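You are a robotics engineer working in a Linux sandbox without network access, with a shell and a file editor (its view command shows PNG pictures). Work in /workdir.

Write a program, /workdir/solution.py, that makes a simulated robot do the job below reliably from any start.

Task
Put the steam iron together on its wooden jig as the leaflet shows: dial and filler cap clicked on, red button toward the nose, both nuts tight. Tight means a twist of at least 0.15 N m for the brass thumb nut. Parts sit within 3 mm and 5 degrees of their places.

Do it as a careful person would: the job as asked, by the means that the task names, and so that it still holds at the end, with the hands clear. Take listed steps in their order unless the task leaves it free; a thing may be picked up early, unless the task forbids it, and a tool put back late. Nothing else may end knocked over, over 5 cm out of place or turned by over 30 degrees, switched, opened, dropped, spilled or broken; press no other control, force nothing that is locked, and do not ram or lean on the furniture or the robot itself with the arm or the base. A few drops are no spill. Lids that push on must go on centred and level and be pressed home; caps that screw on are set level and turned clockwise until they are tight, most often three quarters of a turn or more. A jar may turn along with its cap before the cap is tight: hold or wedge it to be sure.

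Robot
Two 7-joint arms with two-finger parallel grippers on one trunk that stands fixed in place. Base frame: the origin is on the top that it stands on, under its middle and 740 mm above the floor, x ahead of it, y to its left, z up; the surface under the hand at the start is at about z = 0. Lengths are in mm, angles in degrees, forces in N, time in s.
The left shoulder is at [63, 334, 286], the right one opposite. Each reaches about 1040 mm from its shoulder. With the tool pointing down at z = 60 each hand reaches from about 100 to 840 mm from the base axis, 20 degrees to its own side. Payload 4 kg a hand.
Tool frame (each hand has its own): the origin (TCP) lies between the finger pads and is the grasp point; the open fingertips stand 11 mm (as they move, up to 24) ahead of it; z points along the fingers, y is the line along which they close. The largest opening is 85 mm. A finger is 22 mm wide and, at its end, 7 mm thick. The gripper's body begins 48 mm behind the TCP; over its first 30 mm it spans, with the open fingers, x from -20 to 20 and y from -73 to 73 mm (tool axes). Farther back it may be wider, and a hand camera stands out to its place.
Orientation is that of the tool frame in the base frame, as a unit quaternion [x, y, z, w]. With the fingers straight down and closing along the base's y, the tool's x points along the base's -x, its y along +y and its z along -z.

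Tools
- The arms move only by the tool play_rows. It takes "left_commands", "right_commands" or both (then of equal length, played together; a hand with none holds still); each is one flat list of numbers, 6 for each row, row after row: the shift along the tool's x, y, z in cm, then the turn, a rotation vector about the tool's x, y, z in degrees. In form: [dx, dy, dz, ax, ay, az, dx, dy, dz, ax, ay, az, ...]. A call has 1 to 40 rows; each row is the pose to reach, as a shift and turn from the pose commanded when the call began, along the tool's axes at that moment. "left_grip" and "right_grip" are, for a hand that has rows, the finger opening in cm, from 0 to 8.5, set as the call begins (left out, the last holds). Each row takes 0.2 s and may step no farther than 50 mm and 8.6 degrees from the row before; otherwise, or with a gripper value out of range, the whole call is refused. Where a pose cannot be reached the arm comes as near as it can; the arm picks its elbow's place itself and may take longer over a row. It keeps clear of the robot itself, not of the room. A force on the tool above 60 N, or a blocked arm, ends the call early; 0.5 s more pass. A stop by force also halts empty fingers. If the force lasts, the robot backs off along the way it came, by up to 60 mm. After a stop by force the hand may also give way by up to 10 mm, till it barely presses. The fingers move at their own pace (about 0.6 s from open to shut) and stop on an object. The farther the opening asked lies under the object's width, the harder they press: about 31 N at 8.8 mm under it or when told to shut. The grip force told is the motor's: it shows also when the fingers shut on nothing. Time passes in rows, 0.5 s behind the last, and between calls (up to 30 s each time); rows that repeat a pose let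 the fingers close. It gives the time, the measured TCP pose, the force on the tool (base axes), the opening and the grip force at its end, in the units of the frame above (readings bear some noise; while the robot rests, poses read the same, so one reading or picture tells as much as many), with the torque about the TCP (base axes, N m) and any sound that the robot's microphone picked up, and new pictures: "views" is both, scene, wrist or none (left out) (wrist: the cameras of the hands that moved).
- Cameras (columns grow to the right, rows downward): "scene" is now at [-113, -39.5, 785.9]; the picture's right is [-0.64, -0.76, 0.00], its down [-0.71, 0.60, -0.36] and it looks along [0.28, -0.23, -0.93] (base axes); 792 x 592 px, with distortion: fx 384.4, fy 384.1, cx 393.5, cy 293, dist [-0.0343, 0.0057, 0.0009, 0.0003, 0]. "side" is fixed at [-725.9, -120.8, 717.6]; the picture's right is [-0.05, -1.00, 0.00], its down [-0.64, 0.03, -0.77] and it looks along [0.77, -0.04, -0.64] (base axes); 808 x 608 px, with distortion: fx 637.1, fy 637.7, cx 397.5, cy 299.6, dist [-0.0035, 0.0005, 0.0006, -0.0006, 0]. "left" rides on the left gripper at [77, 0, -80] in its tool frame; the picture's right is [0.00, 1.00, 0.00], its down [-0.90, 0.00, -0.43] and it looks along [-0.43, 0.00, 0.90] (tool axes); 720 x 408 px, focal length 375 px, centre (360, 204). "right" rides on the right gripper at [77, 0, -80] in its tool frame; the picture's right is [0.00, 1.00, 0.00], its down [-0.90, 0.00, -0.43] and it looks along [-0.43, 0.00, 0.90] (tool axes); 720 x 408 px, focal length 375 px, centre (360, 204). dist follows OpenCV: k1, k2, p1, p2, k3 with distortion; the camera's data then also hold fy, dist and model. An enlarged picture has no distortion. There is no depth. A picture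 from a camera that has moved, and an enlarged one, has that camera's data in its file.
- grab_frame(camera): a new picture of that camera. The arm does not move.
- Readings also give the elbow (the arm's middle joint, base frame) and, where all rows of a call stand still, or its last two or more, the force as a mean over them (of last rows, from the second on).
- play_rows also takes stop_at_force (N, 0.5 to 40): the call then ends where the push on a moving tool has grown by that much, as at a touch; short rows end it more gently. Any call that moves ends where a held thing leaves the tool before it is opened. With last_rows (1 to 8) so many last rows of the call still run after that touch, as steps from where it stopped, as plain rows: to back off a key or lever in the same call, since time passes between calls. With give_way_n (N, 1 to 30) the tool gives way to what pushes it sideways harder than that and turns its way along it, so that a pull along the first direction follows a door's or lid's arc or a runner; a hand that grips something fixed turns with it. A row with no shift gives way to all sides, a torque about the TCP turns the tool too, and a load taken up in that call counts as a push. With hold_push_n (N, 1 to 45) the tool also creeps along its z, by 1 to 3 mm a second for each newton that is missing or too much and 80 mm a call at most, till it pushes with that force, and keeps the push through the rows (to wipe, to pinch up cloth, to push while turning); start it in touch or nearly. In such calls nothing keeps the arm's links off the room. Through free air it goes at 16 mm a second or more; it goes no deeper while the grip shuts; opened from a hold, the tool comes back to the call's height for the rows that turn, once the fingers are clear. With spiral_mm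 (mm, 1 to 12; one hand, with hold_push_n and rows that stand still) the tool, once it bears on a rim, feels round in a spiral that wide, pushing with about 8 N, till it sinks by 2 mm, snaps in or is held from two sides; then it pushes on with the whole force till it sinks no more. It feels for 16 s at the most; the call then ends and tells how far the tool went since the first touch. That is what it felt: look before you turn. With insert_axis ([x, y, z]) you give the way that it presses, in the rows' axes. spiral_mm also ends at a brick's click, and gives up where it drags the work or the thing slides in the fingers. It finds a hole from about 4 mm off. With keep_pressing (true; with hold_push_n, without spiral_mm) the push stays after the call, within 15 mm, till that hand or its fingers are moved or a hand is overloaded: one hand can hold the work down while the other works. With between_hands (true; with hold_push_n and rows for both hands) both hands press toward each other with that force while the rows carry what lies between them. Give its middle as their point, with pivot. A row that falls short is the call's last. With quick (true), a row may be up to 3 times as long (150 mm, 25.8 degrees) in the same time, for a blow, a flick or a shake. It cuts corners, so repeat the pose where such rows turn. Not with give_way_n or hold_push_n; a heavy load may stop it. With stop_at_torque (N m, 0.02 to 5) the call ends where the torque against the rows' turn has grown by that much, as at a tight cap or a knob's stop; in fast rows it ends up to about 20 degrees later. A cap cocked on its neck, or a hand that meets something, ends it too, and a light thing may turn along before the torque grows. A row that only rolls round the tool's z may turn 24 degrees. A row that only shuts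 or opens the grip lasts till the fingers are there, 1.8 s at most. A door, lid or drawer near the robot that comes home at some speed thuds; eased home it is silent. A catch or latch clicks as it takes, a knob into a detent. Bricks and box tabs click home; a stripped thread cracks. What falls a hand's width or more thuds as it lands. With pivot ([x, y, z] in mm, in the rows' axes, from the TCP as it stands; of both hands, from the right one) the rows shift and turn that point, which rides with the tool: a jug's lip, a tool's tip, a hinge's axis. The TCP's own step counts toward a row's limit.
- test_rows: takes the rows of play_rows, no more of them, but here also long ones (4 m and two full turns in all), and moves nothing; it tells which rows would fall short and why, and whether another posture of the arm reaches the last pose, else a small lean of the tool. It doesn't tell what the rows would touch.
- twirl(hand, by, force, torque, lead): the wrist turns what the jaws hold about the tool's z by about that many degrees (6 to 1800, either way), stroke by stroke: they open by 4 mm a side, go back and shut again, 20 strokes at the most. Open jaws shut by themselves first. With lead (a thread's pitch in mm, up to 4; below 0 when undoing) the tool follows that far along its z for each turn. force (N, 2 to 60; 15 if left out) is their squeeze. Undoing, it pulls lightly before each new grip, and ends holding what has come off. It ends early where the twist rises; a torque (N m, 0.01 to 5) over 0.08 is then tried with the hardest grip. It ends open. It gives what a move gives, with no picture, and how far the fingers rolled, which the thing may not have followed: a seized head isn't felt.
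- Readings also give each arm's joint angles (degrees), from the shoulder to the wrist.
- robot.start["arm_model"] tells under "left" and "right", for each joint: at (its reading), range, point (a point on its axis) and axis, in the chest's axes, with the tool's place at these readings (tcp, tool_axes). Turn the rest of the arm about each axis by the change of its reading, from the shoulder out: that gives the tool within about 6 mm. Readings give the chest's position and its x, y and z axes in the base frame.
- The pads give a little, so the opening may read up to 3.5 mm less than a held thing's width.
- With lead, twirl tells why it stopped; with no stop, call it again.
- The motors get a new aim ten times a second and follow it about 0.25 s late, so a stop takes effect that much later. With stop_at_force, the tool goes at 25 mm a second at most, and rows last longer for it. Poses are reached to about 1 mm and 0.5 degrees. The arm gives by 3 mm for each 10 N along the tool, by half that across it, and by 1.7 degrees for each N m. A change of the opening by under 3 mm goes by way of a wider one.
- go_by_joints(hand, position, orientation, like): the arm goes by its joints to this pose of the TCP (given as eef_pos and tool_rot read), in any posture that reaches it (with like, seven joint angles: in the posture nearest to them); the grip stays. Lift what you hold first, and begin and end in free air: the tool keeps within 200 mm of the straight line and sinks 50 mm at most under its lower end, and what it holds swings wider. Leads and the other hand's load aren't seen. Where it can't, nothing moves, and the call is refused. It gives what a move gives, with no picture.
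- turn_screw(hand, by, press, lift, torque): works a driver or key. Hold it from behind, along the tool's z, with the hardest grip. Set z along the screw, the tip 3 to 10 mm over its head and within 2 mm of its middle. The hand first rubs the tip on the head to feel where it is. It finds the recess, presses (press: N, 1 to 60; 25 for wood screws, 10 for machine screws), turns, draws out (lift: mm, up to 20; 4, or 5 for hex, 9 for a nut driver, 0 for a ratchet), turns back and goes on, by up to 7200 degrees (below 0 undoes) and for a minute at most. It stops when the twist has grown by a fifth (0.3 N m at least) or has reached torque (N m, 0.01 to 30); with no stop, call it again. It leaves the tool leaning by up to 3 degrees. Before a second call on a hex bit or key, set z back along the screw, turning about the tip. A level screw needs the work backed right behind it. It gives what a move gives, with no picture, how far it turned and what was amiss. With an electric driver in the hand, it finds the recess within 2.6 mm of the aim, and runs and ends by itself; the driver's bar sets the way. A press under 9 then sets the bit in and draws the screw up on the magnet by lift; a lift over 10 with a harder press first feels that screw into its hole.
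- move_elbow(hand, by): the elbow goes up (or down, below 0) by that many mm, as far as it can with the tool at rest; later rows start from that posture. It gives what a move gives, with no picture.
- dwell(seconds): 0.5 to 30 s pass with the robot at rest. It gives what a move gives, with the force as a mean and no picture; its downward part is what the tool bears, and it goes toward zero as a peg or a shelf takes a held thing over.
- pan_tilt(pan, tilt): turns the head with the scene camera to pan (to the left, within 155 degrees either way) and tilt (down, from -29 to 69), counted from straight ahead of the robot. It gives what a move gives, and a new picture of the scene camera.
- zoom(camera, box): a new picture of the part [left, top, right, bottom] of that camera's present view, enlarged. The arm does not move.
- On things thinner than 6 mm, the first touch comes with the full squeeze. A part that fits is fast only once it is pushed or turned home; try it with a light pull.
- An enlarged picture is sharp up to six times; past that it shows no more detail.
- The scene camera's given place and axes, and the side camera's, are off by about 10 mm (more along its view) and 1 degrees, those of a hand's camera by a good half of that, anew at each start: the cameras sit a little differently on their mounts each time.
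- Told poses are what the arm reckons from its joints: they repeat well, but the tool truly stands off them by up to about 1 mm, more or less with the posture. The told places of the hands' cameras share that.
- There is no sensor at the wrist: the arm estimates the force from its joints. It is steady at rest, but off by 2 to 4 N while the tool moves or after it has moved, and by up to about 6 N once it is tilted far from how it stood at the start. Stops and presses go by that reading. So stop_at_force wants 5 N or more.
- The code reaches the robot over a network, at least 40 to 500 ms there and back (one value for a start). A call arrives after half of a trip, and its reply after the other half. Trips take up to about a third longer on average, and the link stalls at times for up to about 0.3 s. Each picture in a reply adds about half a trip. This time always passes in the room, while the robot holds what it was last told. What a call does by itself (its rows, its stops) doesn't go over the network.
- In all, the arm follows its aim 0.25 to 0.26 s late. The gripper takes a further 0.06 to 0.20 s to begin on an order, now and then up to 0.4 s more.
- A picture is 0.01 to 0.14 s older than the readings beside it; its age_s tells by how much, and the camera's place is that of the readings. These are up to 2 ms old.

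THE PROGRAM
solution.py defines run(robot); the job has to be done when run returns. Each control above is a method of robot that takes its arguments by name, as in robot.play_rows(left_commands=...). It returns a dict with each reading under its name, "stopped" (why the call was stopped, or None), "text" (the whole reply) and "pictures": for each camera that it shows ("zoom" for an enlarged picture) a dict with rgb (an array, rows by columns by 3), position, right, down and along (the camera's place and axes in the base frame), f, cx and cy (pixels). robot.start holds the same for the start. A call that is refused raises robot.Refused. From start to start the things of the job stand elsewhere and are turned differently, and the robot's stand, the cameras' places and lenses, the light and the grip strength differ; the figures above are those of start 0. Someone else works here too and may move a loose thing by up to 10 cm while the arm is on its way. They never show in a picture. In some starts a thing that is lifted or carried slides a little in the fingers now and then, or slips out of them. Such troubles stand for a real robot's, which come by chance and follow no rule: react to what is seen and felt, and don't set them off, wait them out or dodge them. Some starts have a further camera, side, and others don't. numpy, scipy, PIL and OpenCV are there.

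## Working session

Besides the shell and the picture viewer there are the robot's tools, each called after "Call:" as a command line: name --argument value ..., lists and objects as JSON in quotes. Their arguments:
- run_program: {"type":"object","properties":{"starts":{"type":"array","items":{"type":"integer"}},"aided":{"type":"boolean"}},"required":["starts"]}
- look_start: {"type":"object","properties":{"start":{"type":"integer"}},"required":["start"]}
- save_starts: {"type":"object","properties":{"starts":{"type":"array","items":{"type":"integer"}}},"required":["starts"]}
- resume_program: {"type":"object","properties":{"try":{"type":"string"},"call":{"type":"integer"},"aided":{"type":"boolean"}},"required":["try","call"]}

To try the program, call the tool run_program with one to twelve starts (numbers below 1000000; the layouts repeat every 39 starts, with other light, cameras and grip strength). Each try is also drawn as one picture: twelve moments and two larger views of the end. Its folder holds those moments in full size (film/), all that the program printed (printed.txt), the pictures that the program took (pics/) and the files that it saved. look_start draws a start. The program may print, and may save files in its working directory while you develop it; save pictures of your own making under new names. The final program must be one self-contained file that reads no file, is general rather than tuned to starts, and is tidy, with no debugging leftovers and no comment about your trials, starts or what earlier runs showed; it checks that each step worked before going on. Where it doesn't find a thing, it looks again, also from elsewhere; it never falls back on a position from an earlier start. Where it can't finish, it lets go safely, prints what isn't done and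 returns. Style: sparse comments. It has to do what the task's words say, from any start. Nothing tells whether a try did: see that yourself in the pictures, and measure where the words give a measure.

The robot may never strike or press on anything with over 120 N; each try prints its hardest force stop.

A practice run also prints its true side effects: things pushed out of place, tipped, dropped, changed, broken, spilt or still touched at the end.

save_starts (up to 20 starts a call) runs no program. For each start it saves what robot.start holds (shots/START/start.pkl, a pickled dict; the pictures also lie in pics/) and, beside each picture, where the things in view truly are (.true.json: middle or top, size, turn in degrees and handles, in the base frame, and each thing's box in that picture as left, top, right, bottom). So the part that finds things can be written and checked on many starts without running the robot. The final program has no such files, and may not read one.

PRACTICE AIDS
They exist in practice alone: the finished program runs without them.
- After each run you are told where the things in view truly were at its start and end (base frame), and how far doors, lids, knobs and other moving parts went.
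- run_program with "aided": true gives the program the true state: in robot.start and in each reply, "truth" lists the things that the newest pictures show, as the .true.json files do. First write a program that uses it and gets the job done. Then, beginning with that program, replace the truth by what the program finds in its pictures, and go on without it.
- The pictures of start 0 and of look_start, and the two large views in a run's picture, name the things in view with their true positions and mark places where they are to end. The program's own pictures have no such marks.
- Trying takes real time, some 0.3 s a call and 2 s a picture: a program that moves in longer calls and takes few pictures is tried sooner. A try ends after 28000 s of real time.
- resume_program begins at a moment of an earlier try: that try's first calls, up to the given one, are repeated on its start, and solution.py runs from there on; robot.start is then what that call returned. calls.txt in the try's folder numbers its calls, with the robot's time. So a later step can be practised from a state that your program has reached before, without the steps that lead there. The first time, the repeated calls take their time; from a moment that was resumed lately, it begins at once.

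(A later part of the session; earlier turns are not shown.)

```bash
cd /workdir && cat src/e_plan.py src/f_rig.py src/h_choose.py
```

```text
class Space:
    """What one arm must keep clear of: things as (kind, pose), walls as (normal, offset), and the rest of the robot."""

    def __init__(self, arm, things, walls, others, floor=0.0, doubt=0.0):
        self.arm, self.balls, self.floor = arm, np.r_[MAST, others], floor
        solids = [(normal[None], np.array([offset])) for normal, offset in [(EZ, 0.0)] + walls]
        for kind, T in things:
            for normals, offsets in HULLS[kind].planes:
                normals = normals @ T[:3, :3].T
                solids.append((normals, offsets + normals @ T[:3, 3] + (doubt if kind == "leaflet" else 0)))
        self.normals, self.offsets = (np.concatenate(column) for column in zip(*solids))
        self.firsts = np.cumsum([0] + [len(offsets) for _, offsets in solids[:-1]])

    def from_solids(self, balls, table=True):
        heights = np.maximum.reduceat(balls[..., :3] @ self.normals.T - self.offsets, self.firsts, axis=-1)
        return (heights[..., 0 if table else 1:].min(axis=-1) - balls[..., 3]).min(axis=-1)

    @staticmethod
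    def from_balls(balls, others):
        gaps = cdist(balls[..., :3].reshape(-1, 3), others[:, :3]) - others[:, 3]
        return (gaps.min(axis=1).reshape(balls.shape[:-1]) - balls[..., 3]).min(axis=-1)

    def hand_room(self, tools, opening, load=None):
        """The gaps of the hand to the things, and to the robot less a reserve; a load counts toward the second."""
        balls = placed(tools, hand_balls(opening))
        gap = np.minimum(self.from_solids(balls), (balls[..., 2] - balls[..., 3]).min(axis=1) - self.floor)
        if load is not None:
            balls = np.concatenate([balls, placed(tools, load)], axis=1)
        return np.minimum(gap, self.from_balls(balls, np.r_[self.balls, self.arm.stand]) - 8)

    def room(self, Q, opening, load=None, carried=False):
        """For each posture the smallest gap. A load that is not yet carried may touch things."""
        links, tools = self.arm.links(Q)
        gap = np.minimum(self.from_solids(links), self.from_balls(links, self.balls)) - 8
        gap = np.minimum(gap, self.hand_room(tools, opening, load))
        tips = placed(tools, hand_balls(opening)[::3] if load is None else np.r_[hand_balls(opening)[::3], load[::3]])
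        upper = norm(tips[:, :, None, :3] - links[:, None, :6, :3], axis=3) - tips[..., 3:] - 60
        gap = np.minimum(gap, upper.min(axis=(1, 2)))
        return np.minimum(gap, self.from_solids(placed(tools, load))) if carried and load is not None else gap

    def postures(self, tools, shifts, opening, load=None):
        """For each tool pose the best posture that also allows a straight shift: costs, postures before and after."""
        cost, before, after = np.full(len(tools), np.inf), np.zeros((len(tools), 7)), np.zeros((len(tools), 7))
        shifts = np.broadcast_to(shifts, (len(tools), 3))
        wrists = norm(tools[:, :3, 3] - self.arm.lengths[2] * tools[:, :3, 2] - self.arm.shoulder, axis=1)
        open_ones = np.flatnonzero((wrists > 230) & (wrists < self.arm.lengths[:2].sum()))
        if len(open_ones):
            open_ones = open_ones[self.hand_room(tools[open_ones], opening, load) > 0.3]
        for swivels in ([0], [15, -15, 30, -30], [45, -45, 60, -60]):
            if not len(open_ones):
                break
            i, swivel = np.repeat(open_ones, len(swivels)), np.tile(swivels, len(open_ones)).astype(float)
            Q, ok = self.arm.solve(tools[i], swivel)
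            first, slack, gap = Q, np.full(len(i), np.inf), np.zeros(len(i))
            for share in np.linspace(0, 1, 7 if shifts.any() else 1):
                i, swivel, first, Q, slack, gap = (column[ok] for column in (i, swivel, first, Q, slack, gap))
                if not len(i):
                    ok = ok[:0]
                    break
                Q, ok = self.arm.reach(Q, shifted(tools[i], share * shifts[i]), 3)
                last = share == 1 or not shifts.any()
                gap = self.room(Q, opening, load, carried=last)
                ok, slack = ok & (gap > (8 if last else 0)), np.minimum(slack, self.arm.slack(Q))
            for k in np.flatnonzero(ok):
                price = abs(swivel[k]) / 15 + 2 * np.exp(-slack[k] / 5) + 2 * np.exp(-gap[k] / 20)
                if price < cost[i[k]]:
                    cost[i[k]], before[i[k]], after[i[k]] = price, first[k], Q[k]
            open_ones = open_ones[cost[open_ones] > 1 + max(swivels) / 15]
        return cost, before, after

    def route(self, start, goal, opening, load=None):
        """Postures to pass through, joined by straight moves of the joints, or None."""
        random = np.random.default_rng(0)
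        for count, wanted in ((0, 25), (40, 25), (120, 12)):
            nodes = np.array([start, goal])
            if count:
                share = np.r_[[0, 1] * 5, random.random(count)][:, None]
                Q = start + share * (goal - start)
                Q[10:, :3] += random.normal(0, [20, 5, 20], (count, 3))
                tools = self.arm.forward(Q)[2]
                outward = unit((tools[:, :3, 3] - self.arm.shoulder) * [1, 1, 0])
                tools[:, :3, 3] += random.uniform(0, 300, (len(Q), 1)) * EZ
                tools[4:, :3, 3] += random.uniform(-250, 100, (len(Q) - 4, 1)) * outward[4:]
                Q, _ = self.arm.reach(Q, tools)
                nodes = np.r_[nodes, Q[(self.arm.slack(Q) > 0) & (self.room(Q, opening, load, True) > wanted)]]
            needed = np.minimum(self.room(nodes, opening, load, True) - 3, wanted)
            lengths = norm((nodes[:, None] - nodes) * [2, 2, 1, 1.5, 0.7, 1, 0.3], axis=2) + 25
            checked = np.zeros(lengths.shape, bool)
            for _ in range(400):
                total, before = dijkstra(lengths, indices=0, return_predecessors=True)
                if np.isinf(total[1]):
                    break
                path = [1]
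                while path[0]:
                    path.insert(0, before[path[0]])
                for a, b in zip(path, path[1:]):
                    if not checked[a, b]:
                        steps = np.linspace(nodes[a], nodes[b], int(lengths[a, b] / 3))
                        floor = np.linspace(needed[a], needed[b], len(steps))
                        checked[a, b] = (self.room(steps, opening, load, True) > floor).all()
                    if not checked[a, b]:
                        lengths[a, b] = lengths[b, a] = 0
                        break
                else:
                    return nodes[path[1:]]
        return None


# ---------------------------------------------------------------- grips

# The width held, the opening to come with, and how far to draw back from the table and to rise over the seat.
Grip = namedtuple("Grip", "width opening retreat rise")
GRIPS = {"plate": Grip(40, 66, 165, 150), "shield": Grip(34.5, 54, 130, 160), "tank": Grip(58.5, 80, 130, 150),
         "handle": Grip(30, 56, 130, 125), "dial": Grip(39, 60, 130, 115), "cap": Grip(24, 46, 130, 115),
         "nut": Grip(23.5, 46, 130, 70)}
# Where the fingertips go in a part's frame: x, y, z, yaw, and what that costs.
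SPOTS = {"plate": [(-12, 0, 9, 0, 0), (-43, 0, 9, 180, 0.3)],
         "shield": [(-25, y, 8, yaw, 0) for y in (37.7, -37.7) for yaw in (0, 180)],
         "tank": [(-35, 0, 8, 180, 0), (-20, 0, 8, 0, 0.5)],
         "handle": [(-8, 0, 44, 0, 0), (-3, 0, 44, 180, 0)],
         **{kind: [(0, 0, 3.5, yaw, 0) for yaw in range(-180, 180, 20)] for kind in ROUND}}
PITCHES = (0, 6, -6, 12, -12, 24, -24, 30, 36, 42, 48)
# How far a rough hold may differ from those: along the part, in yaw, and in roll.
ROUGH = {"plate": ((0,), (0, -25, 25), (0, -10, 10)), "shield": ((0, -45, 45), (0, -25, 25), (0, -10, 10)),
         "tank": ((0, -40, 40), (0, -20, 20), (0, -10, 10)), "handle": ((0, -15), (0, -25, 25), (0, -22, 22, -42, 42)),
         **{kind: ((0,), (0, 5, 10, 15), (0, -4, 4, -8, 8)) for kind in ROUND}}
HEEL = [(-115.3, y, 8, yaw, 1) for y in (-5, 5) for yaw in (90, -90)]


def load_balls(kind, T):
    return np.c_[apply(T, HULLS[kind].points[::2]), np.zeros(len(HULLS[kind].points[::2]))]


def grips(kind, spots, alongs=(0,), skews=(0,), rolls=(0,)):
    """Tool poses in the part's frame, with what each costs."""
    width, found = GRIPS[kind].width, []
    for (x, y, z, yaw, cost), along, skew, roll, pitch in product(spots, alongs, skews, rolls, PITCHES):
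        slant, lean = np.sin(np.radians([abs(roll), pitch]))
        z = max(z, (9 if kind == "plate" else 2.5) + (width / 2 + 7) * slant)
        T = downward((x + along, y, z + 8 * abs(lean)), yaw + skew, pitch, roll)
        if kind in ROUND:
            T = shifted(T, 8 * lean * flat(0, 0, 0, yaw + skew)[:3, 0])
        found.append((cost + abs(pitch) / 8 + abs(along) / 30 + abs(skew) / 12 + abs(roll) / 5, T))
    return np.array([cost for cost, _ in found]), np.array([T for _, T in found]) @ pose((0, 0, -fingertip(width)))


def turning_grips(kind, T):
    """Holds all round a level line through a part at T, about which it can be turned upright."""
    axis = np.cross(EZ, T[:3, 2]) @ T[:3, :3]
    yaw = np.degrees(np.arctan2(axis[1], axis[0])) + 90
    pivots = [(64, 9, 90), (-63, 9, 90)] if kind == "handle" else [(0, 8, yaw)]
    return np.array([downward((x, 0, z), yaw + flip, pitch) @ pose((0, 0, depth - fingertip(GRIPS[kind].width)))
                     for (x, z, yaw), flip, pitch, depth in product(pivots, (0, 180), range(-180, 180, 6), (2, 6))])


def as_laid(held):
    """How a part with this pose in the tool stands when the hand has tipped it as near to upright as it can."""
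    pitch = np.degrees(np.arctan2(held[0, 2], -held[2, 2]))
    return downward((0, 0, 0), 0, np.clip(pitch, -40, 56)) @ held


def way_out(tools):
    """The direction in which a hand leaves the table: between straight up and back along its fingers."""
    return unit(EZ - tools[..., :3, 2])


# ---------------------------------------------------------------- moving and looking

class Rig:
    """The robot's controls and latest readings. `lens` corrects a camera's mount, `frame` an arm's reckoning."""

    def __init__(self, robot):
        self.robot, self.state = robot, dict(robot.start)
        chest = np.array(self.state["chest position"])
        self.arms = {hand: Arm(self.state["arm_model"][hand], chest) for hand in HANDS}
        self.lens = {camera: np.eye(4) for camera in (*HANDS, "scene")}
        self.frame = {camera: np.eye(4) for camera in self.lens}
        self.eye, self.blue, self.calibrated, self.sounds = {}, {}, set(), []

    def call(self, name, **arguments):
        try:
            reply = getattr(self.robot, name)(**arguments)
        except self.robot.Refused as refusal:
            raise Trouble(f"{name} was refused: {refusal}") from None
        self.state.update(reply)
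        self.sounds += re.findall(r"[a-z]+", " ".join(re.findall(r"^heard:(.*)", reply["text"], re.MULTILINE)))
        trace(self, name, arguments, reply)  #dbg
        return reply

    def read(self, hand, name):
        return np.array(self.state[f"{hand}_{name}"], float)

    def tool(self, hand):
        T = pose(self.read(hand, "eef_pos"))
        T[:3, :3] = Rotation.from_quat(self.read(hand, "tool_rot")).as_matrix()
        return self.frame[hand] @ T

    def joints(self, hand):
        return self.read(hand, "joint angles")

    def opening(self, hand):
        return float(self.read(hand, "gripper_width"))

    def body(self, hand):
        return self.arms[hand].body(self.joints(hand), self.opening(hand))

    def rows(self, hand, rows, grip=None, **options):
        options[hand + "_commands"] = np.ravel(rows).astype(float).tolist()
        if grip is not None:
            options[hand + "_grip"] = float(np.clip(grip, 0, 85)) / 10
        return self.call("play_rows", **options)

    def grip(self, hand, opening):
        self.rows(hand, np.zeros((3, 6)), opening)

    def rest(self):
        self.call("dwell", seconds=0.5)

    def move(self, hand, goal, pace=25.0, **options):
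        """Goes straight to a pose by `pace` mm a row. Returns why it stopped short, if it did."""
        while True:
            step = inv(self.tool(hand)) @ goal
            whole = np.r_[step[:3, 3] / 10, turn_of(step)]
            count = int(max(10 * norm(whole[:3]) / pace, norm(whole[3:]) / 5)) + 1
            shares = np.arange(1, count + 1)[:38] / count
            stopped = self.rows(hand, np.r_[shares, shares[-1]][:, None] * whole, **options)["stopped"]
            if stopped or count <= 38:
                return stopped
            if norm((inv(self.tool(hand)) @ goal)[:3, 3]) > norm(step[:3, 3]) - 10 * pace:
                return "the arm falls short"

    def wriggle(self, hand, goal, radius):
        """Creeps to a pose in level circles that swell and fade, so that a hole finds its stud."""
        tool, shares = self.tool(hand), np.linspace(0, 1, 39)[1:, None]
        step, phase = inv(tool) @ goal, np.radians(57) * np.arange(38)[:, None]
        swell = radius * np.minimum(4 * shares, 1) * np.minimum(5 - 5 * shares, 1) * (0.85 + 0.15 * np.cos(phase * 0.4))
        circling = swell * (np.cos(phase) * tool[0, :3] + np.sin(phase) * tool[1, :3])
        swaying = 0.7 * np.maximum(swell - 1.2, 0) * np.sin(phase * 0.63) * tool[2, :3]
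        rows = np.c_[(shares * step[:3, 3] + circling) / 10, shares * turn_of(step) + swaying]
        return self.rows(hand, np.r_[rows, rows[-1:]])["stopped"]

    def go(self, hand, goal, within=3.0, **options):
        """Moves through free air and corrects what the joints' friction leaves over."""
        for _ in range(4):
            stopped = self.move(hand, goal, **options)
            if stopped:
                raise Trouble(f"the {hand} arm was stopped: {stopped}")
            miss = inv(self.tool(hand)) @ goal
            if norm(miss[:3, 3]) + 0.5 * norm(turn_of(miss)) < within:
                return
        if norm(miss[:3, 3]) > 4:
            raise Trouble(f"the {hand} arm falls short")

    def advance(self, hand, goal, pace, force=7):
        """Feels its way toward a pose for as long as it gets on. Returns how far off it ends."""
        left = apart(self.tool(hand), goal)[0]
        while True:
            stopped = self.move(hand, goal, pace, stop_at_force=force)
            before, left = left, apart(self.tool(hand), goal)[0]
            if not stopped or left < 4.5 or before - left < 2:
                return left

    def follow(self, hand, postures):
        """Goes by the joints, in hops so short that the robot has no choice of way."""
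        arm = self.arms[hand]
        for goal in postures:
            start = self.joints(hand)
            for hops in range(int(np.abs(goal - start)[:6].max() / 50) + 1, 9):
                Q = np.linspace(start, goal, 2 * hops + 1)
                tools = arm.forward(Q)[2]
                bulge = tools[1::2, :3, 3] - (tools[:-1:2, :3, 3] + tools[2::2, :3, 3]) / 2
                if norm(bulge, axis=1).max() < 70 and bulge[:, 2].min() > -25:
                    break
            for q in Q[2::2]:
                self.hop(hand, q)

    def hop(self, hand, q):
        """Where the robot finds no way by the joints, the same way is taken in short straight moves."""
        arm = self.arms[hand]
        T = arm.tool_at(q)
        try:
            stopped = self.call("go_by_joints", hand=hand, position=T[:3, 3].tolist(), like=q.tolist(),
                                orientation=Rotation.from_matrix(T[:3, :3]).as_quat().tolist())["stopped"]
        except Trouble:
            log("hop refused", hand, self.joints(hand), q, self.joints(other_than(hand)))  #dbg
            for T in arm.forward(np.linspace(self.joints(hand), q, 5)[1:])[2]:
                self.go(hand, self.frame[hand] @ T, 6)
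            return
        if stopped:
            raise Trouble(f"the {hand} arm was stopped: {stopped}")

    def sight(self, camera, picture, whole=True):
        sight = Sight(picture, None if whole and camera == "scene" else self.blue.get(camera))
        sight.camera, sight.told = camera, self.frame[camera] @ sight.T
        sight.T = sight.told @ self.lens[camera]
        balls = np.concatenate([MAST[:-6]] + [self.arms[h].stand if h == camera else self.body(h) for h in HANDS])
        sight.mask_balls(balls + [0, 0, 0, 6 if camera == "scene" else 0])
        if camera != "scene":
            sight.mask_shape(fingers(self.opening(camera)), inv(MOUNT @ self.lens[camera]))
            self.eye[camera] = inv(self.tool(camera)) @ sight.T
        if whole:
            self.blue[camera] = sight.balance()
        return sight

    def look(self, camera):
        return self.sight(camera, self.call("grab_frame", camera=camera)["pictures"][camera])

    def magnify(self, sight, points):
        """An enlarged picture of the part of a fresh sight that holds the points."""
        uv = sight.project(points).clip(0, sight.size)
        half = sight.size * np.clip(((np.ptp(uv, axis=0) + 16) / sight.size).max(), 1 / 6, 1) / 2
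        middle = np.clip((uv.min(axis=0) + uv.max(axis=0)) / 2, half, sight.size - half)
        box = np.r_[middle - half, middle + half].astype(int).tolist()
        return self.sight(sight.camera, self.call("zoom", camera=sight.camera, box=box)["pictures"]["zoom"], False)


# ---------------------------------------------------------------- choosing how to take a part

Plan = namedtuple("Plan", "cost purpose hand thing grip posture opening shift", defaults=[None])


class Planner:
    """A part goes straight to its seat if it can; else it is laid down elsewhere first, or towed out of a corner."""

    def __init__(self, bench, name):
        self.bench, self.name, self.kind = bench, name, kind_of(name)
        self.sizes = GRIPS[self.kind]
        self.costs, self.grips = grips(self.kind, SPOTS[self.kind])
        self.at_seat = {}
        for hand in bench.hands():
            cost = self.over_seat(hand, self.grips)[0]
            if self.kind in ROUND:
                cost = np.tile(cost.reshape(-1, len(PITCHES)).min(axis=0), len(SPOTS[self.kind]))
            self.at_seat[hand] = cost

    def over_seat(self, hand, grips):
        clear = 10 if self.kind == "shield" else 0
        tools = raised(self.bench.seat(self.name) @ grips, clear)
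        return self.bench.space(hand).postures(tools, (self.sizes.rise - clear) * EZ, self.sizes.width + 14)

    def on_table(self, hand, thing, tools, opening=None):
        shifts = self.sizes.retreat * way_out(tools)
        space = self.bench.space(hand, thing, extra=[(thing.kind, thing.T)])
        cost, _, Q = space.postures(tools, shifts, opening or self.sizes.opening)
        return cost + np.abs(Q - self.bench.rig.joints(hand)).max(axis=1) / 100, Q

    def plans(self, thing):
        for hand, at_seat in self.at_seat.items():
            cost, Q = self.on_table(hand, thing, thing.T @ self.grips)
            for purpose, total in (("seat", cost + self.costs + at_seat), ("lay", cost + self.costs + 12)):
                k = total.argmin()
                if np.isfinite(total[k]):
                    yield Plan(total[k], purpose, hand, thing, self.grips[k], Q[k], self.sizes.opening)

    def rescues(self, thing):
        """A part that lies askew is first stood upright on the table."""
        costs, holds = grips(self.kind, SPOTS[self.kind], ROUGH[self.kind][0])
        if lean_of(thing.T) > 35 and self.kind in LIES:
            holds = turning_grips(self.kind, thing.T)
            costs = np.array([lean_of(as_laid(inv(hold))) / 4 for hold in holds])
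        tools, opening = thing.T @ holds, min(self.sizes.opening + 4, 85)
        costs = costs + 4 * (1 + tools[:, 2, 2]) + tools[:, 2, 3] / 4
        for hand in self.at_seat:
            cost, Q = self.on_table(hand, thing, tools, opening)
            k = (cost + costs).argmin()
            if np.isfinite(cost[k]):
                yield Plan((cost + costs)[k], "rescue", hand, thing, holds[k], Q[k], opening)

    def best(self):
        things = [thing for thing in self.bench.loose if thing.kind == self.kind]
        plans = [plan for thing in things if thing.askew for plan in self.rescues(thing)]
        things = [thing for thing in things if not thing.askew]
        plans = plans or [plan for thing in things for plan in self.plans(thing)]
        plans = plans or [plan for thing in things for plan in self.tows(thing)]
        if not plans:
            raise Trouble(f"the {self.kind} is out of reach")
        return min(plans, key=lambda plan: plan.cost)

    def lying(self, hand, places, without=None):
        """The gap between the part, lying at each of the places, and everything else."""
        space = self.bench.space(hand, without)
        balls = placed(places, load_balls(self.kind, np.eye(4)))
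        gap = np.minimum(space.from_solids(balls, table=False), space.from_balls(balls, np.r_[space.balls, space.arm.stand]))
        return np.minimum(gap, self.bench.inside(balls[..., :2]).min(axis=1))

    def tows(self, thing):
        """A rough hold is enough to slide a part over the table to where a good one fits."""
        costs, rough = grips(self.kind, SPOTS[self.kind], *ROUGH[self.kind])
        if self.kind == "shield":
            costs, rough = map(np.concatenate, zip((costs, rough), grips("shield", HEEL)))
        opening = min(self.sizes.opening + (-6 if self.kind in ROUND else 8), 85)
        shifts = np.array([d * flat(0, 0, 0, a)[:3, 0] for d in (60, 110, 170, 230) for a in range(0, 360, 30)])
        passed = np.array([shifted(thing.T, share * shift) for shift in shifts for share in (0.2, 0.4, 0.6, 0.8, 1)])
        gaps = self.lying(HANDS[0], passed, thing).reshape(-1, 5).min(axis=1)
        shifts, gaps = shifts[gaps > -3], gaps[gaps > -3]
        gains = np.array([self.cost_at(thing, shifted(thing.T, shift)) for shift in shifts])
        gains = gains / 3 - np.minimum(gaps, 30) / 10 + norm(shifts, axis=1) / 100
        for hand in self.at_seat if len(shifts) else ():
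            cost, Q = self.on_table(hand, thing, thing.T @ rough, opening)
            for k in np.argsort(cost + costs)[:6]:
                tools = np.tile(raised(thing.T @ rough[k], 9), (len(shifts), 1, 1))
                total = cost[k] + costs[k] + gains + self.bench.space(hand, thing).postures(tools, shifts, opening)[0]
                if np.isfinite(total.min()):
                    yield Plan(total.min(), "tow", hand, thing, rough[k], Q[k], opening, shifts[total.argmin()])

    def strain(self, hand, xy):
        return ((norm(xy - self.bench.rig.arms[hand].shoulder[:2], axis=-1) - 480) / 220) ** 4

    def cost_at(self, thing, T):
        """What it would cost to take the thing from another place."""
        lay, thing.T = thing.T, T
        costs = [plan.cost for plan in self.plans(thing)]
        thing.T = lay
        return min(costs, default=50 + min(self.strain(hand, T[:2, 3]) for hand in self.at_seat))

    def resting_place(self, hand, held):
        """A free place to lay the part down, from which it can go straight to its seat. `held` is its pose in the tool."""
        low, high = self.bench.area.min(axis=0), self.bench.area.max(axis=0)
        grid = np.mgrid[low[0]:high[0]:45, low[1]:high[1]:45].reshape(2, -1).T
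        placer = min(self.at_seat, key=lambda h: (self.at_seat[h] + self.costs).min())
        strain = self.strain(hand, grid) + self.strain(placer, grid) + norm(grid - self.bench.jig[:2, 3], axis=1) / 250
        order = np.argsort(strain)[:150]
        lie = as_laid(held)
        lie = shifted(lie, -np.r_[lie[:2, 3], apply(lie, SHAPES[self.kind].points)[:, 2].min()])
        places = np.array([flat(x, y, 0, yaw) for x, y in grid[order] for yaw in range(0, 360, 30)]) @ lie
        gaps = self.lying(hand, places)
        cost = np.repeat(strain[order], 12) - np.minimum(gaps, 70) / 15 + np.where(gaps > 20, 0, np.inf)
        order = np.argsort(cost)[:200]
        tools = raised(places[order] @ inv(held), 5)
        space, q, load = self.bench.space(hand), self.bench.rig.joints(hand), load_balls(self.kind, held)
        laying, _, Q = space.postures(tools, self.sizes.retreat * way_out(tools), self.sizes.opening)
        cost = cost[order] + laying + np.abs(Q - q).max(axis=1) / 100
        best = (np.inf, None, None)
        for k in np.argsort(cost)[:min(25, np.isfinite(cost).sum())]:
            onward = self.cost_at(Thing(self.kind, None), levelled(places[order[k]]))
            if cost[k] + onward < best[0] and space.route(q, Q[k], self.sizes.width, load) is not None:
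                best = cost[k] + onward, places[order[k]], Q[k]
                if onward < (self.at_seat[placer] + self.costs).min() + 3:
                    break
        if best[1] is None:
            raise Trouble(f"there is no room to lay the {self.kind} down")
        return best[1:]
```

```bash
cd /workdir && cat src/g_bench.py
```

```text
# ---------------------------------------------------------------- what stands where

@dataclass(eq=False)
class Thing:
    kind: str
    T: np.ndarray
    trust: float = 1.0

    @property
    def askew(self):
        return lean_of(self.T) > 1 or self.T[2, 3] > 2

    def covers(self, other):
        outer = cv2.convexHull(apply(self.T, HULLS[self.kind].points)[:, :2].astype(np.float32))
        inner = apply(other.T, HULLS[other.kind].points[::3] * [0.6, 0.6, 1])[:, :2]
        return np.mean([cv2.pointPolygonTest(outer, point.tolist(), False) > 0 for point in inner]) > 0.25


class Bench:
    """The table, the things on it, and the ways between them."""

    def __init__(self, rig):
        self.rig = rig
        self.loose, self.jig, self.mounted = [], None, {}
        self.tones, self.lost = {}, {}
        self.table, self.area, self.walls = np.zeros((0, 2)), None, []
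        self.first_bodies = np.concatenate([MAST] + [rig.body(hand) for hand in HANDS])
        self.floor, self.doubt = 280.0, 60.0

    def measure_table(self, sight):
        """Any edge of the table may have a wall behind it, unless the robot already stood out over it."""
        self.table = np.r_[self.table, sight.table_points()]
        if len(self.table) < 500:
            raise Trouble("the table is not in view")
        self.area = cv2.boxPoints(cv2.minAreaRect(self.table.astype(np.float32))).astype(float)
        self.walls = []
        for corner, inward in zip(self.area, unit(np.roll(self.area, -1, axis=0) - self.area)):
            normal, edge = np.r_[inward, 0], inward @ corner
            reached = (self.first_bodies[:, :3] @ normal - self.first_bodies[:, 3]).min()
            if reached > edge - 50:
                self.walls.append((normal, min(edge + self.doubt / 2 + 10, reached - 22)))

    def inside(self, points):
        """How far points lie within the table's edges."""
        inward = unit(np.roll(self.area, -1, axis=0) - self.area)
        return (points @ inward.T - (inward * self.area).sum(axis=1)).min(axis=-1)

    def hands(self):
        return [hand for hand in HANDS if hand in self.rig.calibrated]

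    def stack(self):
        on_jig = [Thing(kind_of(name), self.jig @ T) for name, T in self.mounted.items()]
        return ([] if self.jig is None else [Thing("jig", self.jig)]) + on_jig

    def missing(self):
        """How many of each kind should lie about but are not known of."""
        kinds = ["leaflet"] + ["jig"] * (self.jig is None) + [kind_of(n) for n in SEATS if n not in self.mounted]
        return Counter(kinds) - Counter(thing.kind for thing in self.loose)

    def note(self, sight, kinds=None):
        """Takes over what a sight shows of the loose things."""
        askew = [thing for thing in self.loose if thing.askew]
        for thing in self.stack()[1:] + askew:
            sight.mask_shape(HULLS[thing.kind], inv(sight.T) @ thing.T)
        wanted = self.missing() + Counter(thing.kind for thing in self.loose if not thing.askew)
        near, hits = sight.camera != "scene", []
        for kind in {"cap" if kind == "nut" else kind for kind in kinds or wanted}:
            for score, T in sight.find(kind, self.area):
                T, share = sight.settle(kind, T, (8, 5, 3, 2) if near else (12, 8, 6))
                hits.append(Thing(kind, T, score * (0.5 + 0.5 * share) * (1 if near else 0.8)))
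        kept = [Thing(old.kind, old.T, min(old.trust, 0.9 * old.trust + 0.05)) for old in self.loose
                if not old.askew and not sight.belies(old.kind, old.T)]
        self.loose = askew
        for thing in sorted(hits + kept, key=lambda thing: -thing.trust - (thing.kind == "shield") * 0.15):
            if any(thing.covers(other) or other.covers(thing) for other in self.loose + self.stack()[:1]):
                continue
            if thing.kind == "cap" and thing in hits and not ("cap" in wanted and self.is_cap(sight, thing)):
                thing.kind = "nut"
            if wanted[thing.kind] > 0:
                wanted[thing.kind] -= 1
                self.loose.append(thing)
        report(self, sight)  #dbg

    def is_cap(self, sight, thing):
        if sight.f / norm(thing.T[:3, 3] - sight.T[:3, 3]) < 0.8:
            sight = self.rig.magnify(sight, apply(thing.T, HULLS["cap"].points))
        T, _ = sight.settle("cap", thing.T, (5, 3, 2))
        log("   hole", round(sight.has_hole(T), 2), T[:2, 3])  #dbg
        return sight.has_hole(T) > 0.85

    def space(self, hand, without=None, now=False, extra=()):
        """The other arm counts as it stands now, or else as folded out of the way."""
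        other = self.rig.arms[other_than(hand)]
        column = np.r_[other.stand, capsule(other.shoulder, other.shoulder + 350 * EZ, 50, 8)]
        things = [(t.kind, t.T) for t in self.loose + self.stack() if t is not without] + list(extra)
        return Space(self.rig.arms[hand], things, self.walls, self.rig.body(other_than(hand)) if now else column,
                     self.floor, self.doubt)

    def park(self, hand, avoid=None):
        """Folds an arm high over its own stand, turned away from the balls to avoid."""
        q, space = self.rig.joints(hand), self.space(hand, now=True)
        Q = np.array([q] + [(turn, lean, 0, 80 - lean, 0, 100, q[6])
                            for turn in range(-165, 166, 15) for lean in (-25, -10, 10)])
        links, tools = space.arm.links(Q)
        bodies = np.concatenate([links, placed(tools, hand_balls(85))], axis=1)
        gap = np.zeros(len(Q)) if avoid is None else np.minimum(space.from_balls(bodies[:, 4:], avoid), 110)
        cost = np.abs(Q - q)[:, :6].max(axis=1) / 4 + np.abs(Q[:, 1] + 10) / 2 - gap
        cost[1:] += np.where(space.room(Q[1:], 85) > 10, 5, np.inf)
        cost[0] += 0 if tools[0, 2, 3] > 410 and q[1] < 16 else 1000
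        for k in np.argsort(cost)[:8]:
            way = space.route(q, Q[k], self.rig.opening(hand)) if k else []
            if way is not None:
                return self.rig.follow(hand, way)

    def travel(self, hand, posture, load=None):
        arm, start, opening = self.rig.arms[hand], self.rig.joints(hand), self.rig.opening(hand)
        way = self.space(hand).route(start, posture, opening, load)
        if way is not None:
            passed = np.concatenate([np.linspace(a, b, 6) for a, b in zip([start, *way], way)])
            self.park(other_than(hand), np.concatenate([arm.body(q) for q in passed]))
            way = self.space(hand, now=True).route(start, posture, opening, load)
        if way is None:
            raise Trouble(f"there is no way for the {hand} arm")
        self.rig.follow(hand, way)

    def viewpoints(self, hand, target, distances, pitches=(0, 25, 45), aside=(0,)):
        """Postures from which a hand's camera has a free view of a point: costs, postures, the cameras' poses."""
        tools = []
        for yaw, pitch, distance, side in product(range(-180, 180, 30), pitches, distances, aside):
            T = downward((0, 0, 0), yaw, pitch)
            tools.append(flat(*target - apply(T @ MOUNT, (side, 0, distance))) @ T)
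        tools, space = np.array(tools), self.space(hand)
        cost, Q, _ = space.postures(tools, np.zeros(3), self.rig.opening(hand))
        sightlines = np.linspace(target + 10 * EZ, (tools @ MOUNT)[:, :3, 3], 12, axis=1)
        free = space.from_balls(np.dstack([sightlines, np.zeros((len(tools), 12))]), np.r_[space.balls, space.arm.stand])
        ok = np.isfinite(cost) & (free > 0)
        return cost[ok] + np.abs(Q[ok] - self.rig.joints(hand)).max(axis=1) / 60, Q[ok], tools[ok] @ MOUNT

    def look_from(self, hand, posture):
        self.travel(hand, posture)
        self.rig.rest()
        return self.rig.look(hand)

    def tour(self, hand, target, distances, pitches, aside=(0,)):
        """Sights of a point from sides as unlike each other as the arm allows."""
        cost, Q, cameras = self.viewpoints(hand, target, distances, pitches, aside)
        novelty, aims = np.full(len(cost), 1.6), (inv(cameras) @ pose(target))[:, 0, 3]
        for attempt in range(min(8, len(cost))):
            k = (cost / 8 + np.abs(Q - self.rig.joints(hand)).max(axis=1) / 200 - novelty
                 + (aims * (-1) ** attempt > 1)).argmin()
            novelty = np.minimum(novelty, norm(cameras[:, :3, :3] - cameras[k, :3, :3], axis=(1, 2)))
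            cost[k] = np.inf
            with suppress(Trouble):
                yield self.look_from(hand, Q[k])

    def glance(self, x, y):
        pan, tilt = np.degrees([np.arctan2(y, x + 100), np.arctan2(790, np.hypot(x + 100, y))])
        reply = self.rig.call("pan_tilt", pan=float(np.clip(pan, -150, 150)), tilt=float(min(tilt + 5, 68)))
        return self.rig.sight("scene", reply["pictures"]["scene"])

    def scan(self):
        """Looks the table over with the head, one half after the other."""
        sides = np.diff(self.area[:3], axis=0)
        for share in (-0.22, 0.22):
            yield self.glance(*self.area.mean(axis=0) + share * max(sides, key=norm))

    def survey(self):
        """Parks the arms, sets the cameras right by the jig, and finds the things."""
        rig = self.rig
        self.measure_table(rig.sight("scene", rig.state["pictures"]["scene"]))
        for sight in self.scan():
            self.measure_table(sight)
        for hand, arm in rig.arms.items():
            tool = arm.forward(rig.joints(hand))[2]
            rig.follow(hand, arm.reach(rig.joints(hand)[None], raised(tool, max(360 - tool[0, 2, 3], 10)))[0])
        for hand in HANDS:
            self.park(hand, capsule((0, 0, 600), (*self.area.mean(axis=0), 0), 150, 8))
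        for sight in chain(self.scan(), (self.glance(x, y) for x, y in product((500, 0), (0, 500, -500)))):
            self.measure_table(sight)
            self.note(sight, ("jig", "leaflet"))
            if len(self.loose) == 2:
                break
        else:
            raise Trouble("the jig or the leaflet was not found")
        self.floor = 150.0
        if not [hand for hand in HANDS if self.calibrate_hand(hand)]:
            raise Trouble("no hand's camera got a good view of the jig")
        for hand in HANDS:
            self.park(hand, capsule((0, 0, 600), self.jig[:3, 3], 150, 8))
        if self.calibrate_head():
            self.table, self.doubt = np.zeros((0, 2)), 10.0
            self.loose = [Thing(thing.kind, thing.T, 0.1) for thing in self.loose]
        for sight in self.scan():
            self.table = np.r_[self.table, sight.table_points()]
            self.note(sight)
        self.measure_table(self.glance(*self.area.mean(axis=0)))
        self.peer(list(self.missing()), 4)
        self.floor = 0.0

    def knows(self, kind):
        """A part that was lost has to be found again even if its twin is at hand."""
        return not self.missing()[kind] if kind in self.lost else any(thing.kind == kind for thing in self.loose)

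    def search(self, kind):
        """If a part is missing, looks for it: with the head, then with the hands."""
        if self.knows(kind):
            return
        self.floor, self.table = 150.0, np.zeros((0, 2))
        try:
            for hand in HANDS:
                self.park(hand, capsule((0, 0, 600), self.jig[:3, 3], 150, 8))
            for sight in self.scan():
                self.table = np.r_[self.table, sight.table_points()]
                self.note(sight)
            for shift in ((0, 0), (280, 0), (-280, 0), (0, 280), (0, -280)) if kind in self.lost else ():
                if not self.knows(kind) and self.inside(self.lost[kind] + shift) > -100:
                    self.locate(kind, self.lost[kind] + shift)
            if not self.knows(kind):
                self.peer([kind], 10)
        finally:
            self.floor = 0.0
        if not any(thing.kind == kind for thing in self.loose):
            raise Trouble(f"no {kind} was found")
        self.lost.pop(kind, None)

    def locate(self, kind, place):
        """Looks from several sides for a part that may lie near a place any way up, or on top of something."""
        target, ways = np.r_[place, 25], ((300, 370), (0, -12))
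        hand = max(self.hands(), key=lambda hand: len(self.viewpoints(hand, target, *ways)[0]))
        sights = list(islice(self.tour(hand, target, *ways), 4))
        dump(self, "locate", kind, place, sights)  #dbg
        if len(sights) > 1 and len(self.tones.get(kind, ())) > 10:
            self.make_out(kind, place, sights)

    def make_out(self, kind, place, sights):
        volume = Volume(kind, sights, self.tones[kind], place)
        others = [thing for thing in self.stack() + self.loose if (kind, thing.kind) != ("cap", "nut")]
        for thing in others:
            volume.rule_out(thing.kind, thing.T)
        for sight in sights:
            sight.covers = [(SHAPES[thing.kind], inv(sight.T) @ thing.T) for thing in others if thing.kind != kind]
        for _ in range(3):
            reaches = (4, 3, 2, 1.5, 1) if kind in ROUND else (10, 7, 5, 3, 2, 1.5)
            fits = [fit_freely(sights, kind, T, reaches, 10) for T in volume.guesses()]
            T, share, count = max(fits, key=lambda result: (result[1] - 0.5) * result[2])
            log("  located", kind, T[:3, 3], round(yaw_of(T)), round(lean_of(T)), round(share, 2), count); truth(kind, T); [snap(f"loc{j}", s, [(SHAPES[kind], inv(s.T) @ T)], 1) for j, s in enumerate(sights)]  #dbg
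            if share > 0.62 and count > 60:
                level = lean_of(T) < (9 if kind in ROUND else 2.5) and T[2, 3] < 4
                found = Thing(kind, levelled(T) if level else T)
                self.loose = [t for t in self.loose if t in others or not found.covers(t)] + [found]
                return
            volume.rule_out(kind, T)

    def peer(self, kinds, looks):
        """Looks with the hands' cameras for missing things, first where the head saw no bare table."""
        low, high = self.area.min(axis=0), self.area.max(axis=0)
        cells = np.mgrid[low[0]:high[0]:25, low[1]:high[1]:25, 8:9].reshape(3, -1).T
        cells = cells[self.inside(cells[:, :2]) > 20]
        space, spots = self.space(HANDS[0]), np.c_[cells, np.zeros(len(cells))][:, None]
        vacant = (space.from_solids(spots, False) > 12) & (space.from_balls(spots, np.r_[space.balls, space.arm.stand]) > 0)
        for leaflet in (thing for thing in self.loose if thing.kind == "leaflet"):
            vacant &= apply(inv(leaflet.T), cells)[:, 1] < -40
        hidden = KDTree(self.table).query(cells[:, :2])[0] > 12
        chance = np.where(vacant & hidden, 1, 0.02) * np.exp(-(norm(cells - self.jig[:3, 3], axis=1) / 600) ** 2)
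        near, wanted = cdist(cells, cells) < 110, self.missing()
        for _ in range(looks):
            if all(self.missing()[kind] < min(wanted[kind], 2) for kind in kinds):
                return
            k = (near @ chance * (chance > chance.max() / 5)).argmax()
            views = [(*view, hand) for hand in self.hands() for view in zip(*self.viewpoints(hand, cells[k], (330, 420)))]
            chance[near[k]] *= 0.3
            log("peer", cells[k], len(views))  #dbg
            with suppress(Trouble):
                for _, posture, _, hand in sorted(views, key=lambda view: view[0])[:1]:
                    sight = self.look_from(hand, posture)
                    self.note(sight)
                    chance[sight.in_sight(apply(inv(sight.T), cells))] *= 0.1

    def spot_jig(self, sight):
        hits = [(score, *sight.settle("jig", T, (10, 6, 4, 3))) for score, T in sight.find("jig", self.area)]
        return max(hits, key=lambda hit: hit[0] * hit[2])[1] if hits else None

    def calibrate_hand(self, hand):
        """Finds how a hand's camera truly sits, and the jig's place, from several views of the empty jig."""
        jig = next(thing.T for thing in self.stack() + self.loose if thing.kind == "jig")
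        sights, places = [], []
        for sight in self.tour(hand, apply(jig, (-10, 0, JIG_TOP)), (280, 350), (0, 25), (-80, 80)):
            place = self.spot_jig(sight)
            if place is not None:
                sights.append(sight)
                places.append(place)
            if len(sights) == 5:
                break
        if len(sights) < 3:
            return False
        jig = min(places, key=lambda T: sum(norm(T - other) + 100 * norm((T - other)[:3, :3]) for other in places))
        x, share, _, error = fit(
            [(s, SHAPES["jig"], lambda x, s=s: inv(s.told @ nudge(x)) @ jig @ flat(x[6], x[7], 0, x[8])) for s in sights],
            np.zeros(9), [8, 8, 8, 1.5, 1.5, 1.5, 30, 30, 5], (25, 18, 12, 8, 5, 3, 2, 1.5))
        log("calibrated", hand, len(sights), x[:6], (jig @ flat(x[6], x[7], 0, x[8]))[:2, 3], round(yaw_of(jig) + x[8], 2), round(share, 2), error)  #dbg
        if share < 0.7:
            return False
        self.rig.lens[hand] = nudge(x)
        self.agree(hand, jig @ flat(x[6], x[7], 0, x[8]))
        self.rig.calibrated.add(hand)
        self.loose = [thing for thing in self.loose if thing.kind != "jig"]
        return True

    def agree(self, hand, jig):
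        """The jig keeps the place where it was first measured; a hand that sees it elsewhere is set right."""
        self.jig = jig if self.jig is None else self.jig
        self.rig.frame[hand] = self.jig @ inv(jig) @ self.rig.frame[hand]

    def calibrate_head(self):
        sight = self.rig.magnify(self.glance(*self.jig[:2, 3]), apply(self.jig, rect(-240, 220, 150, 0)))
        place = self.spot_jig(sight)
        if place is None:
            return False
        first = inv(sight.T) @ self.jig @ inv(place) @ sight.T
        x, share, _, _ = fit([(sight, SHAPES["jig"], lambda x: inv(sight.T @ first @ nudge(x)) @ self.jig)],
                             np.zeros(6), [20, 20, 20, 1, 1, 1], (10, 7, 5, 3, 2, 2))
        log("head", (first @ nudge(x))[:3, 3], turn_of(first @ nudge(x)), round(share, 2))  #dbg
        if share > 0.7:
            self.rig.lens["scene"] = first @ nudge(x)
        return share > 0.7

    def seat(self, name):
        """Where a part belongs, going by the part that it sits on."""
        under = {"plate": None, "dial": "tank", "cap": "tank"}.get(name, "plate")
        return self.jig @ (flat(0, 0, JIG_TOP) if under is None else self.mounted[under] @ inv(SEATS[under])) @ SEATS[name]

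    def sits(self, name, T):
        kind, off = kind_of(name), inv(self.seat(name)) @ T
        high = {"nut": 9, "dial": 6, "cap": 6}.get(kind, 2.7)
        straight = lean_of(off) < 5 if kind in ROUND else lean_of(off) < 2 and abs(yaw_of(off)) < 3
        return straight and norm(off[:2, 3]) < 2.7 and -5 < off[2, 3] < high

    def inspect(self, sights, newest=None):
        """Fits the jig and all that is on it to sights. Returns the share of the newest part's edges that were met."""
        jig, poses = self.jig, dict(self.mounted)
        threaded = [name for name in THREADED if name in poses and name != newest]
        names = [name for name in poses if not (threaded and name == "plate")]
        spread = [2, 2, 1, 0.12, 0.12, 0.5]
        for name in names:
            spread += [2, 2, 3, 2, 2, 2] if name == newest else [0.3, 0.3, 0.1, 0.02, 0.02, 0.2]
        terms = []
        for sight in sights:
            back = inv(sight.T) @ jig
            sight.covers = [(SHAPES[kind_of(name)], back @ poses[name]) for name in names]
            terms.append((sight, SHAPES["jig"], lambda x, back=back: back @ nudge(x)))
            terms += [(sight, SHAPES[kind_of(name)],
                       lambda x, back=back, k=k: back @ nudge(x) @ poses[names[k]] @ nudge(x[6 * k + 6:]))
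                      for k, name in enumerate(names)]
        tries = []
        for dx, dy in ((0, 0), (3, 0), (-3, 0), (0, 3), (0, -3)):
            tries.append(fit(terms, np.r_[dx, dy, np.zeros(len(spread) - 2)], spread, (4, 2.5, 1.5, 1, 0.8)))
            if tries[-1][1] > 0.8:
                break
        x, share, count, _ = max(tries, key=lambda result: result[1])
        log("  inspect", round(share, 2), count, x[:6], *[f"{n[:2]}{x[6 * k + 6:6 * k + 12][[0, 1, 2, 3, 4, 5] if n == newest else [0, 1, 5]]}" for k, n in enumerate(names)])  #dbg
        [snap(f"insp{j}", s, [(sh, f(x)) for ss, sh, f in terms if ss is s], 2) for j, s in enumerate(sights)]  #dbg
        if share > 0.5 and count > 120:
            self.agree(sights[0].camera, flat(*(jig @ nudge(x))[:3, 3], yaw_of(jig) + x[5]))
            self.mounted.update({name: poses[name] @ nudge(x[6 * k + 6:]) for k, name in enumerate(names)})
            if threaded:
                self.find_studs(sights, jig @ nudge(x), threaded[-1])
        if newest:
            sight, shape, place = terms[1 + names.index(newest)]
            return fit([(sight, shape, lambda _: place(x))], [0], [1], [1])[1]

    def find_studs(self, sights, jig, name):
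        """Once the plate is covered, its studs are sought within the play of the holes that they stand in."""
        rims = self.mounted[name] @ flat(-SEATS[name][0, 3], 0, THREADED[name])
        middle = flat(*rims[:2, 3], self.mounted["plate"][2, 3], yaw_of(rims))

        def plate(x):
            slope = (x[2] - x[1]) / (STUDS[1] - STUDS[0])
            return middle @ flat(x[0], x[1] - slope * STUDS[0], 0, np.degrees(slope))

        terms = [(s, SHAPES["studs"], lambda x, s=s: inv(s.T) @ jig @ plate(x)) for s in sights]
        tries = [fit(terms, (dx, dy, dy), [0.4] * 3, (0.6, 0.4)) for dx, dy in product((0, -0.6, 0.6), repeat=2)]
        x, share, count, error = max(tries, key=lambda result: result[1] - 0.05 * norm(result[0]))
        self.mounted["plate"] = plate(x.clip(-1.2, 1.2) * (error < 0.25) * (share > 0.65))
        log("  studs", round(share, 2), count, x, error)  #dbg
        [snap(f"stud{j}", s, [(sh, f(x))], 2) for j, (s, sh, f) in enumerate(terms)]  #dbg
```

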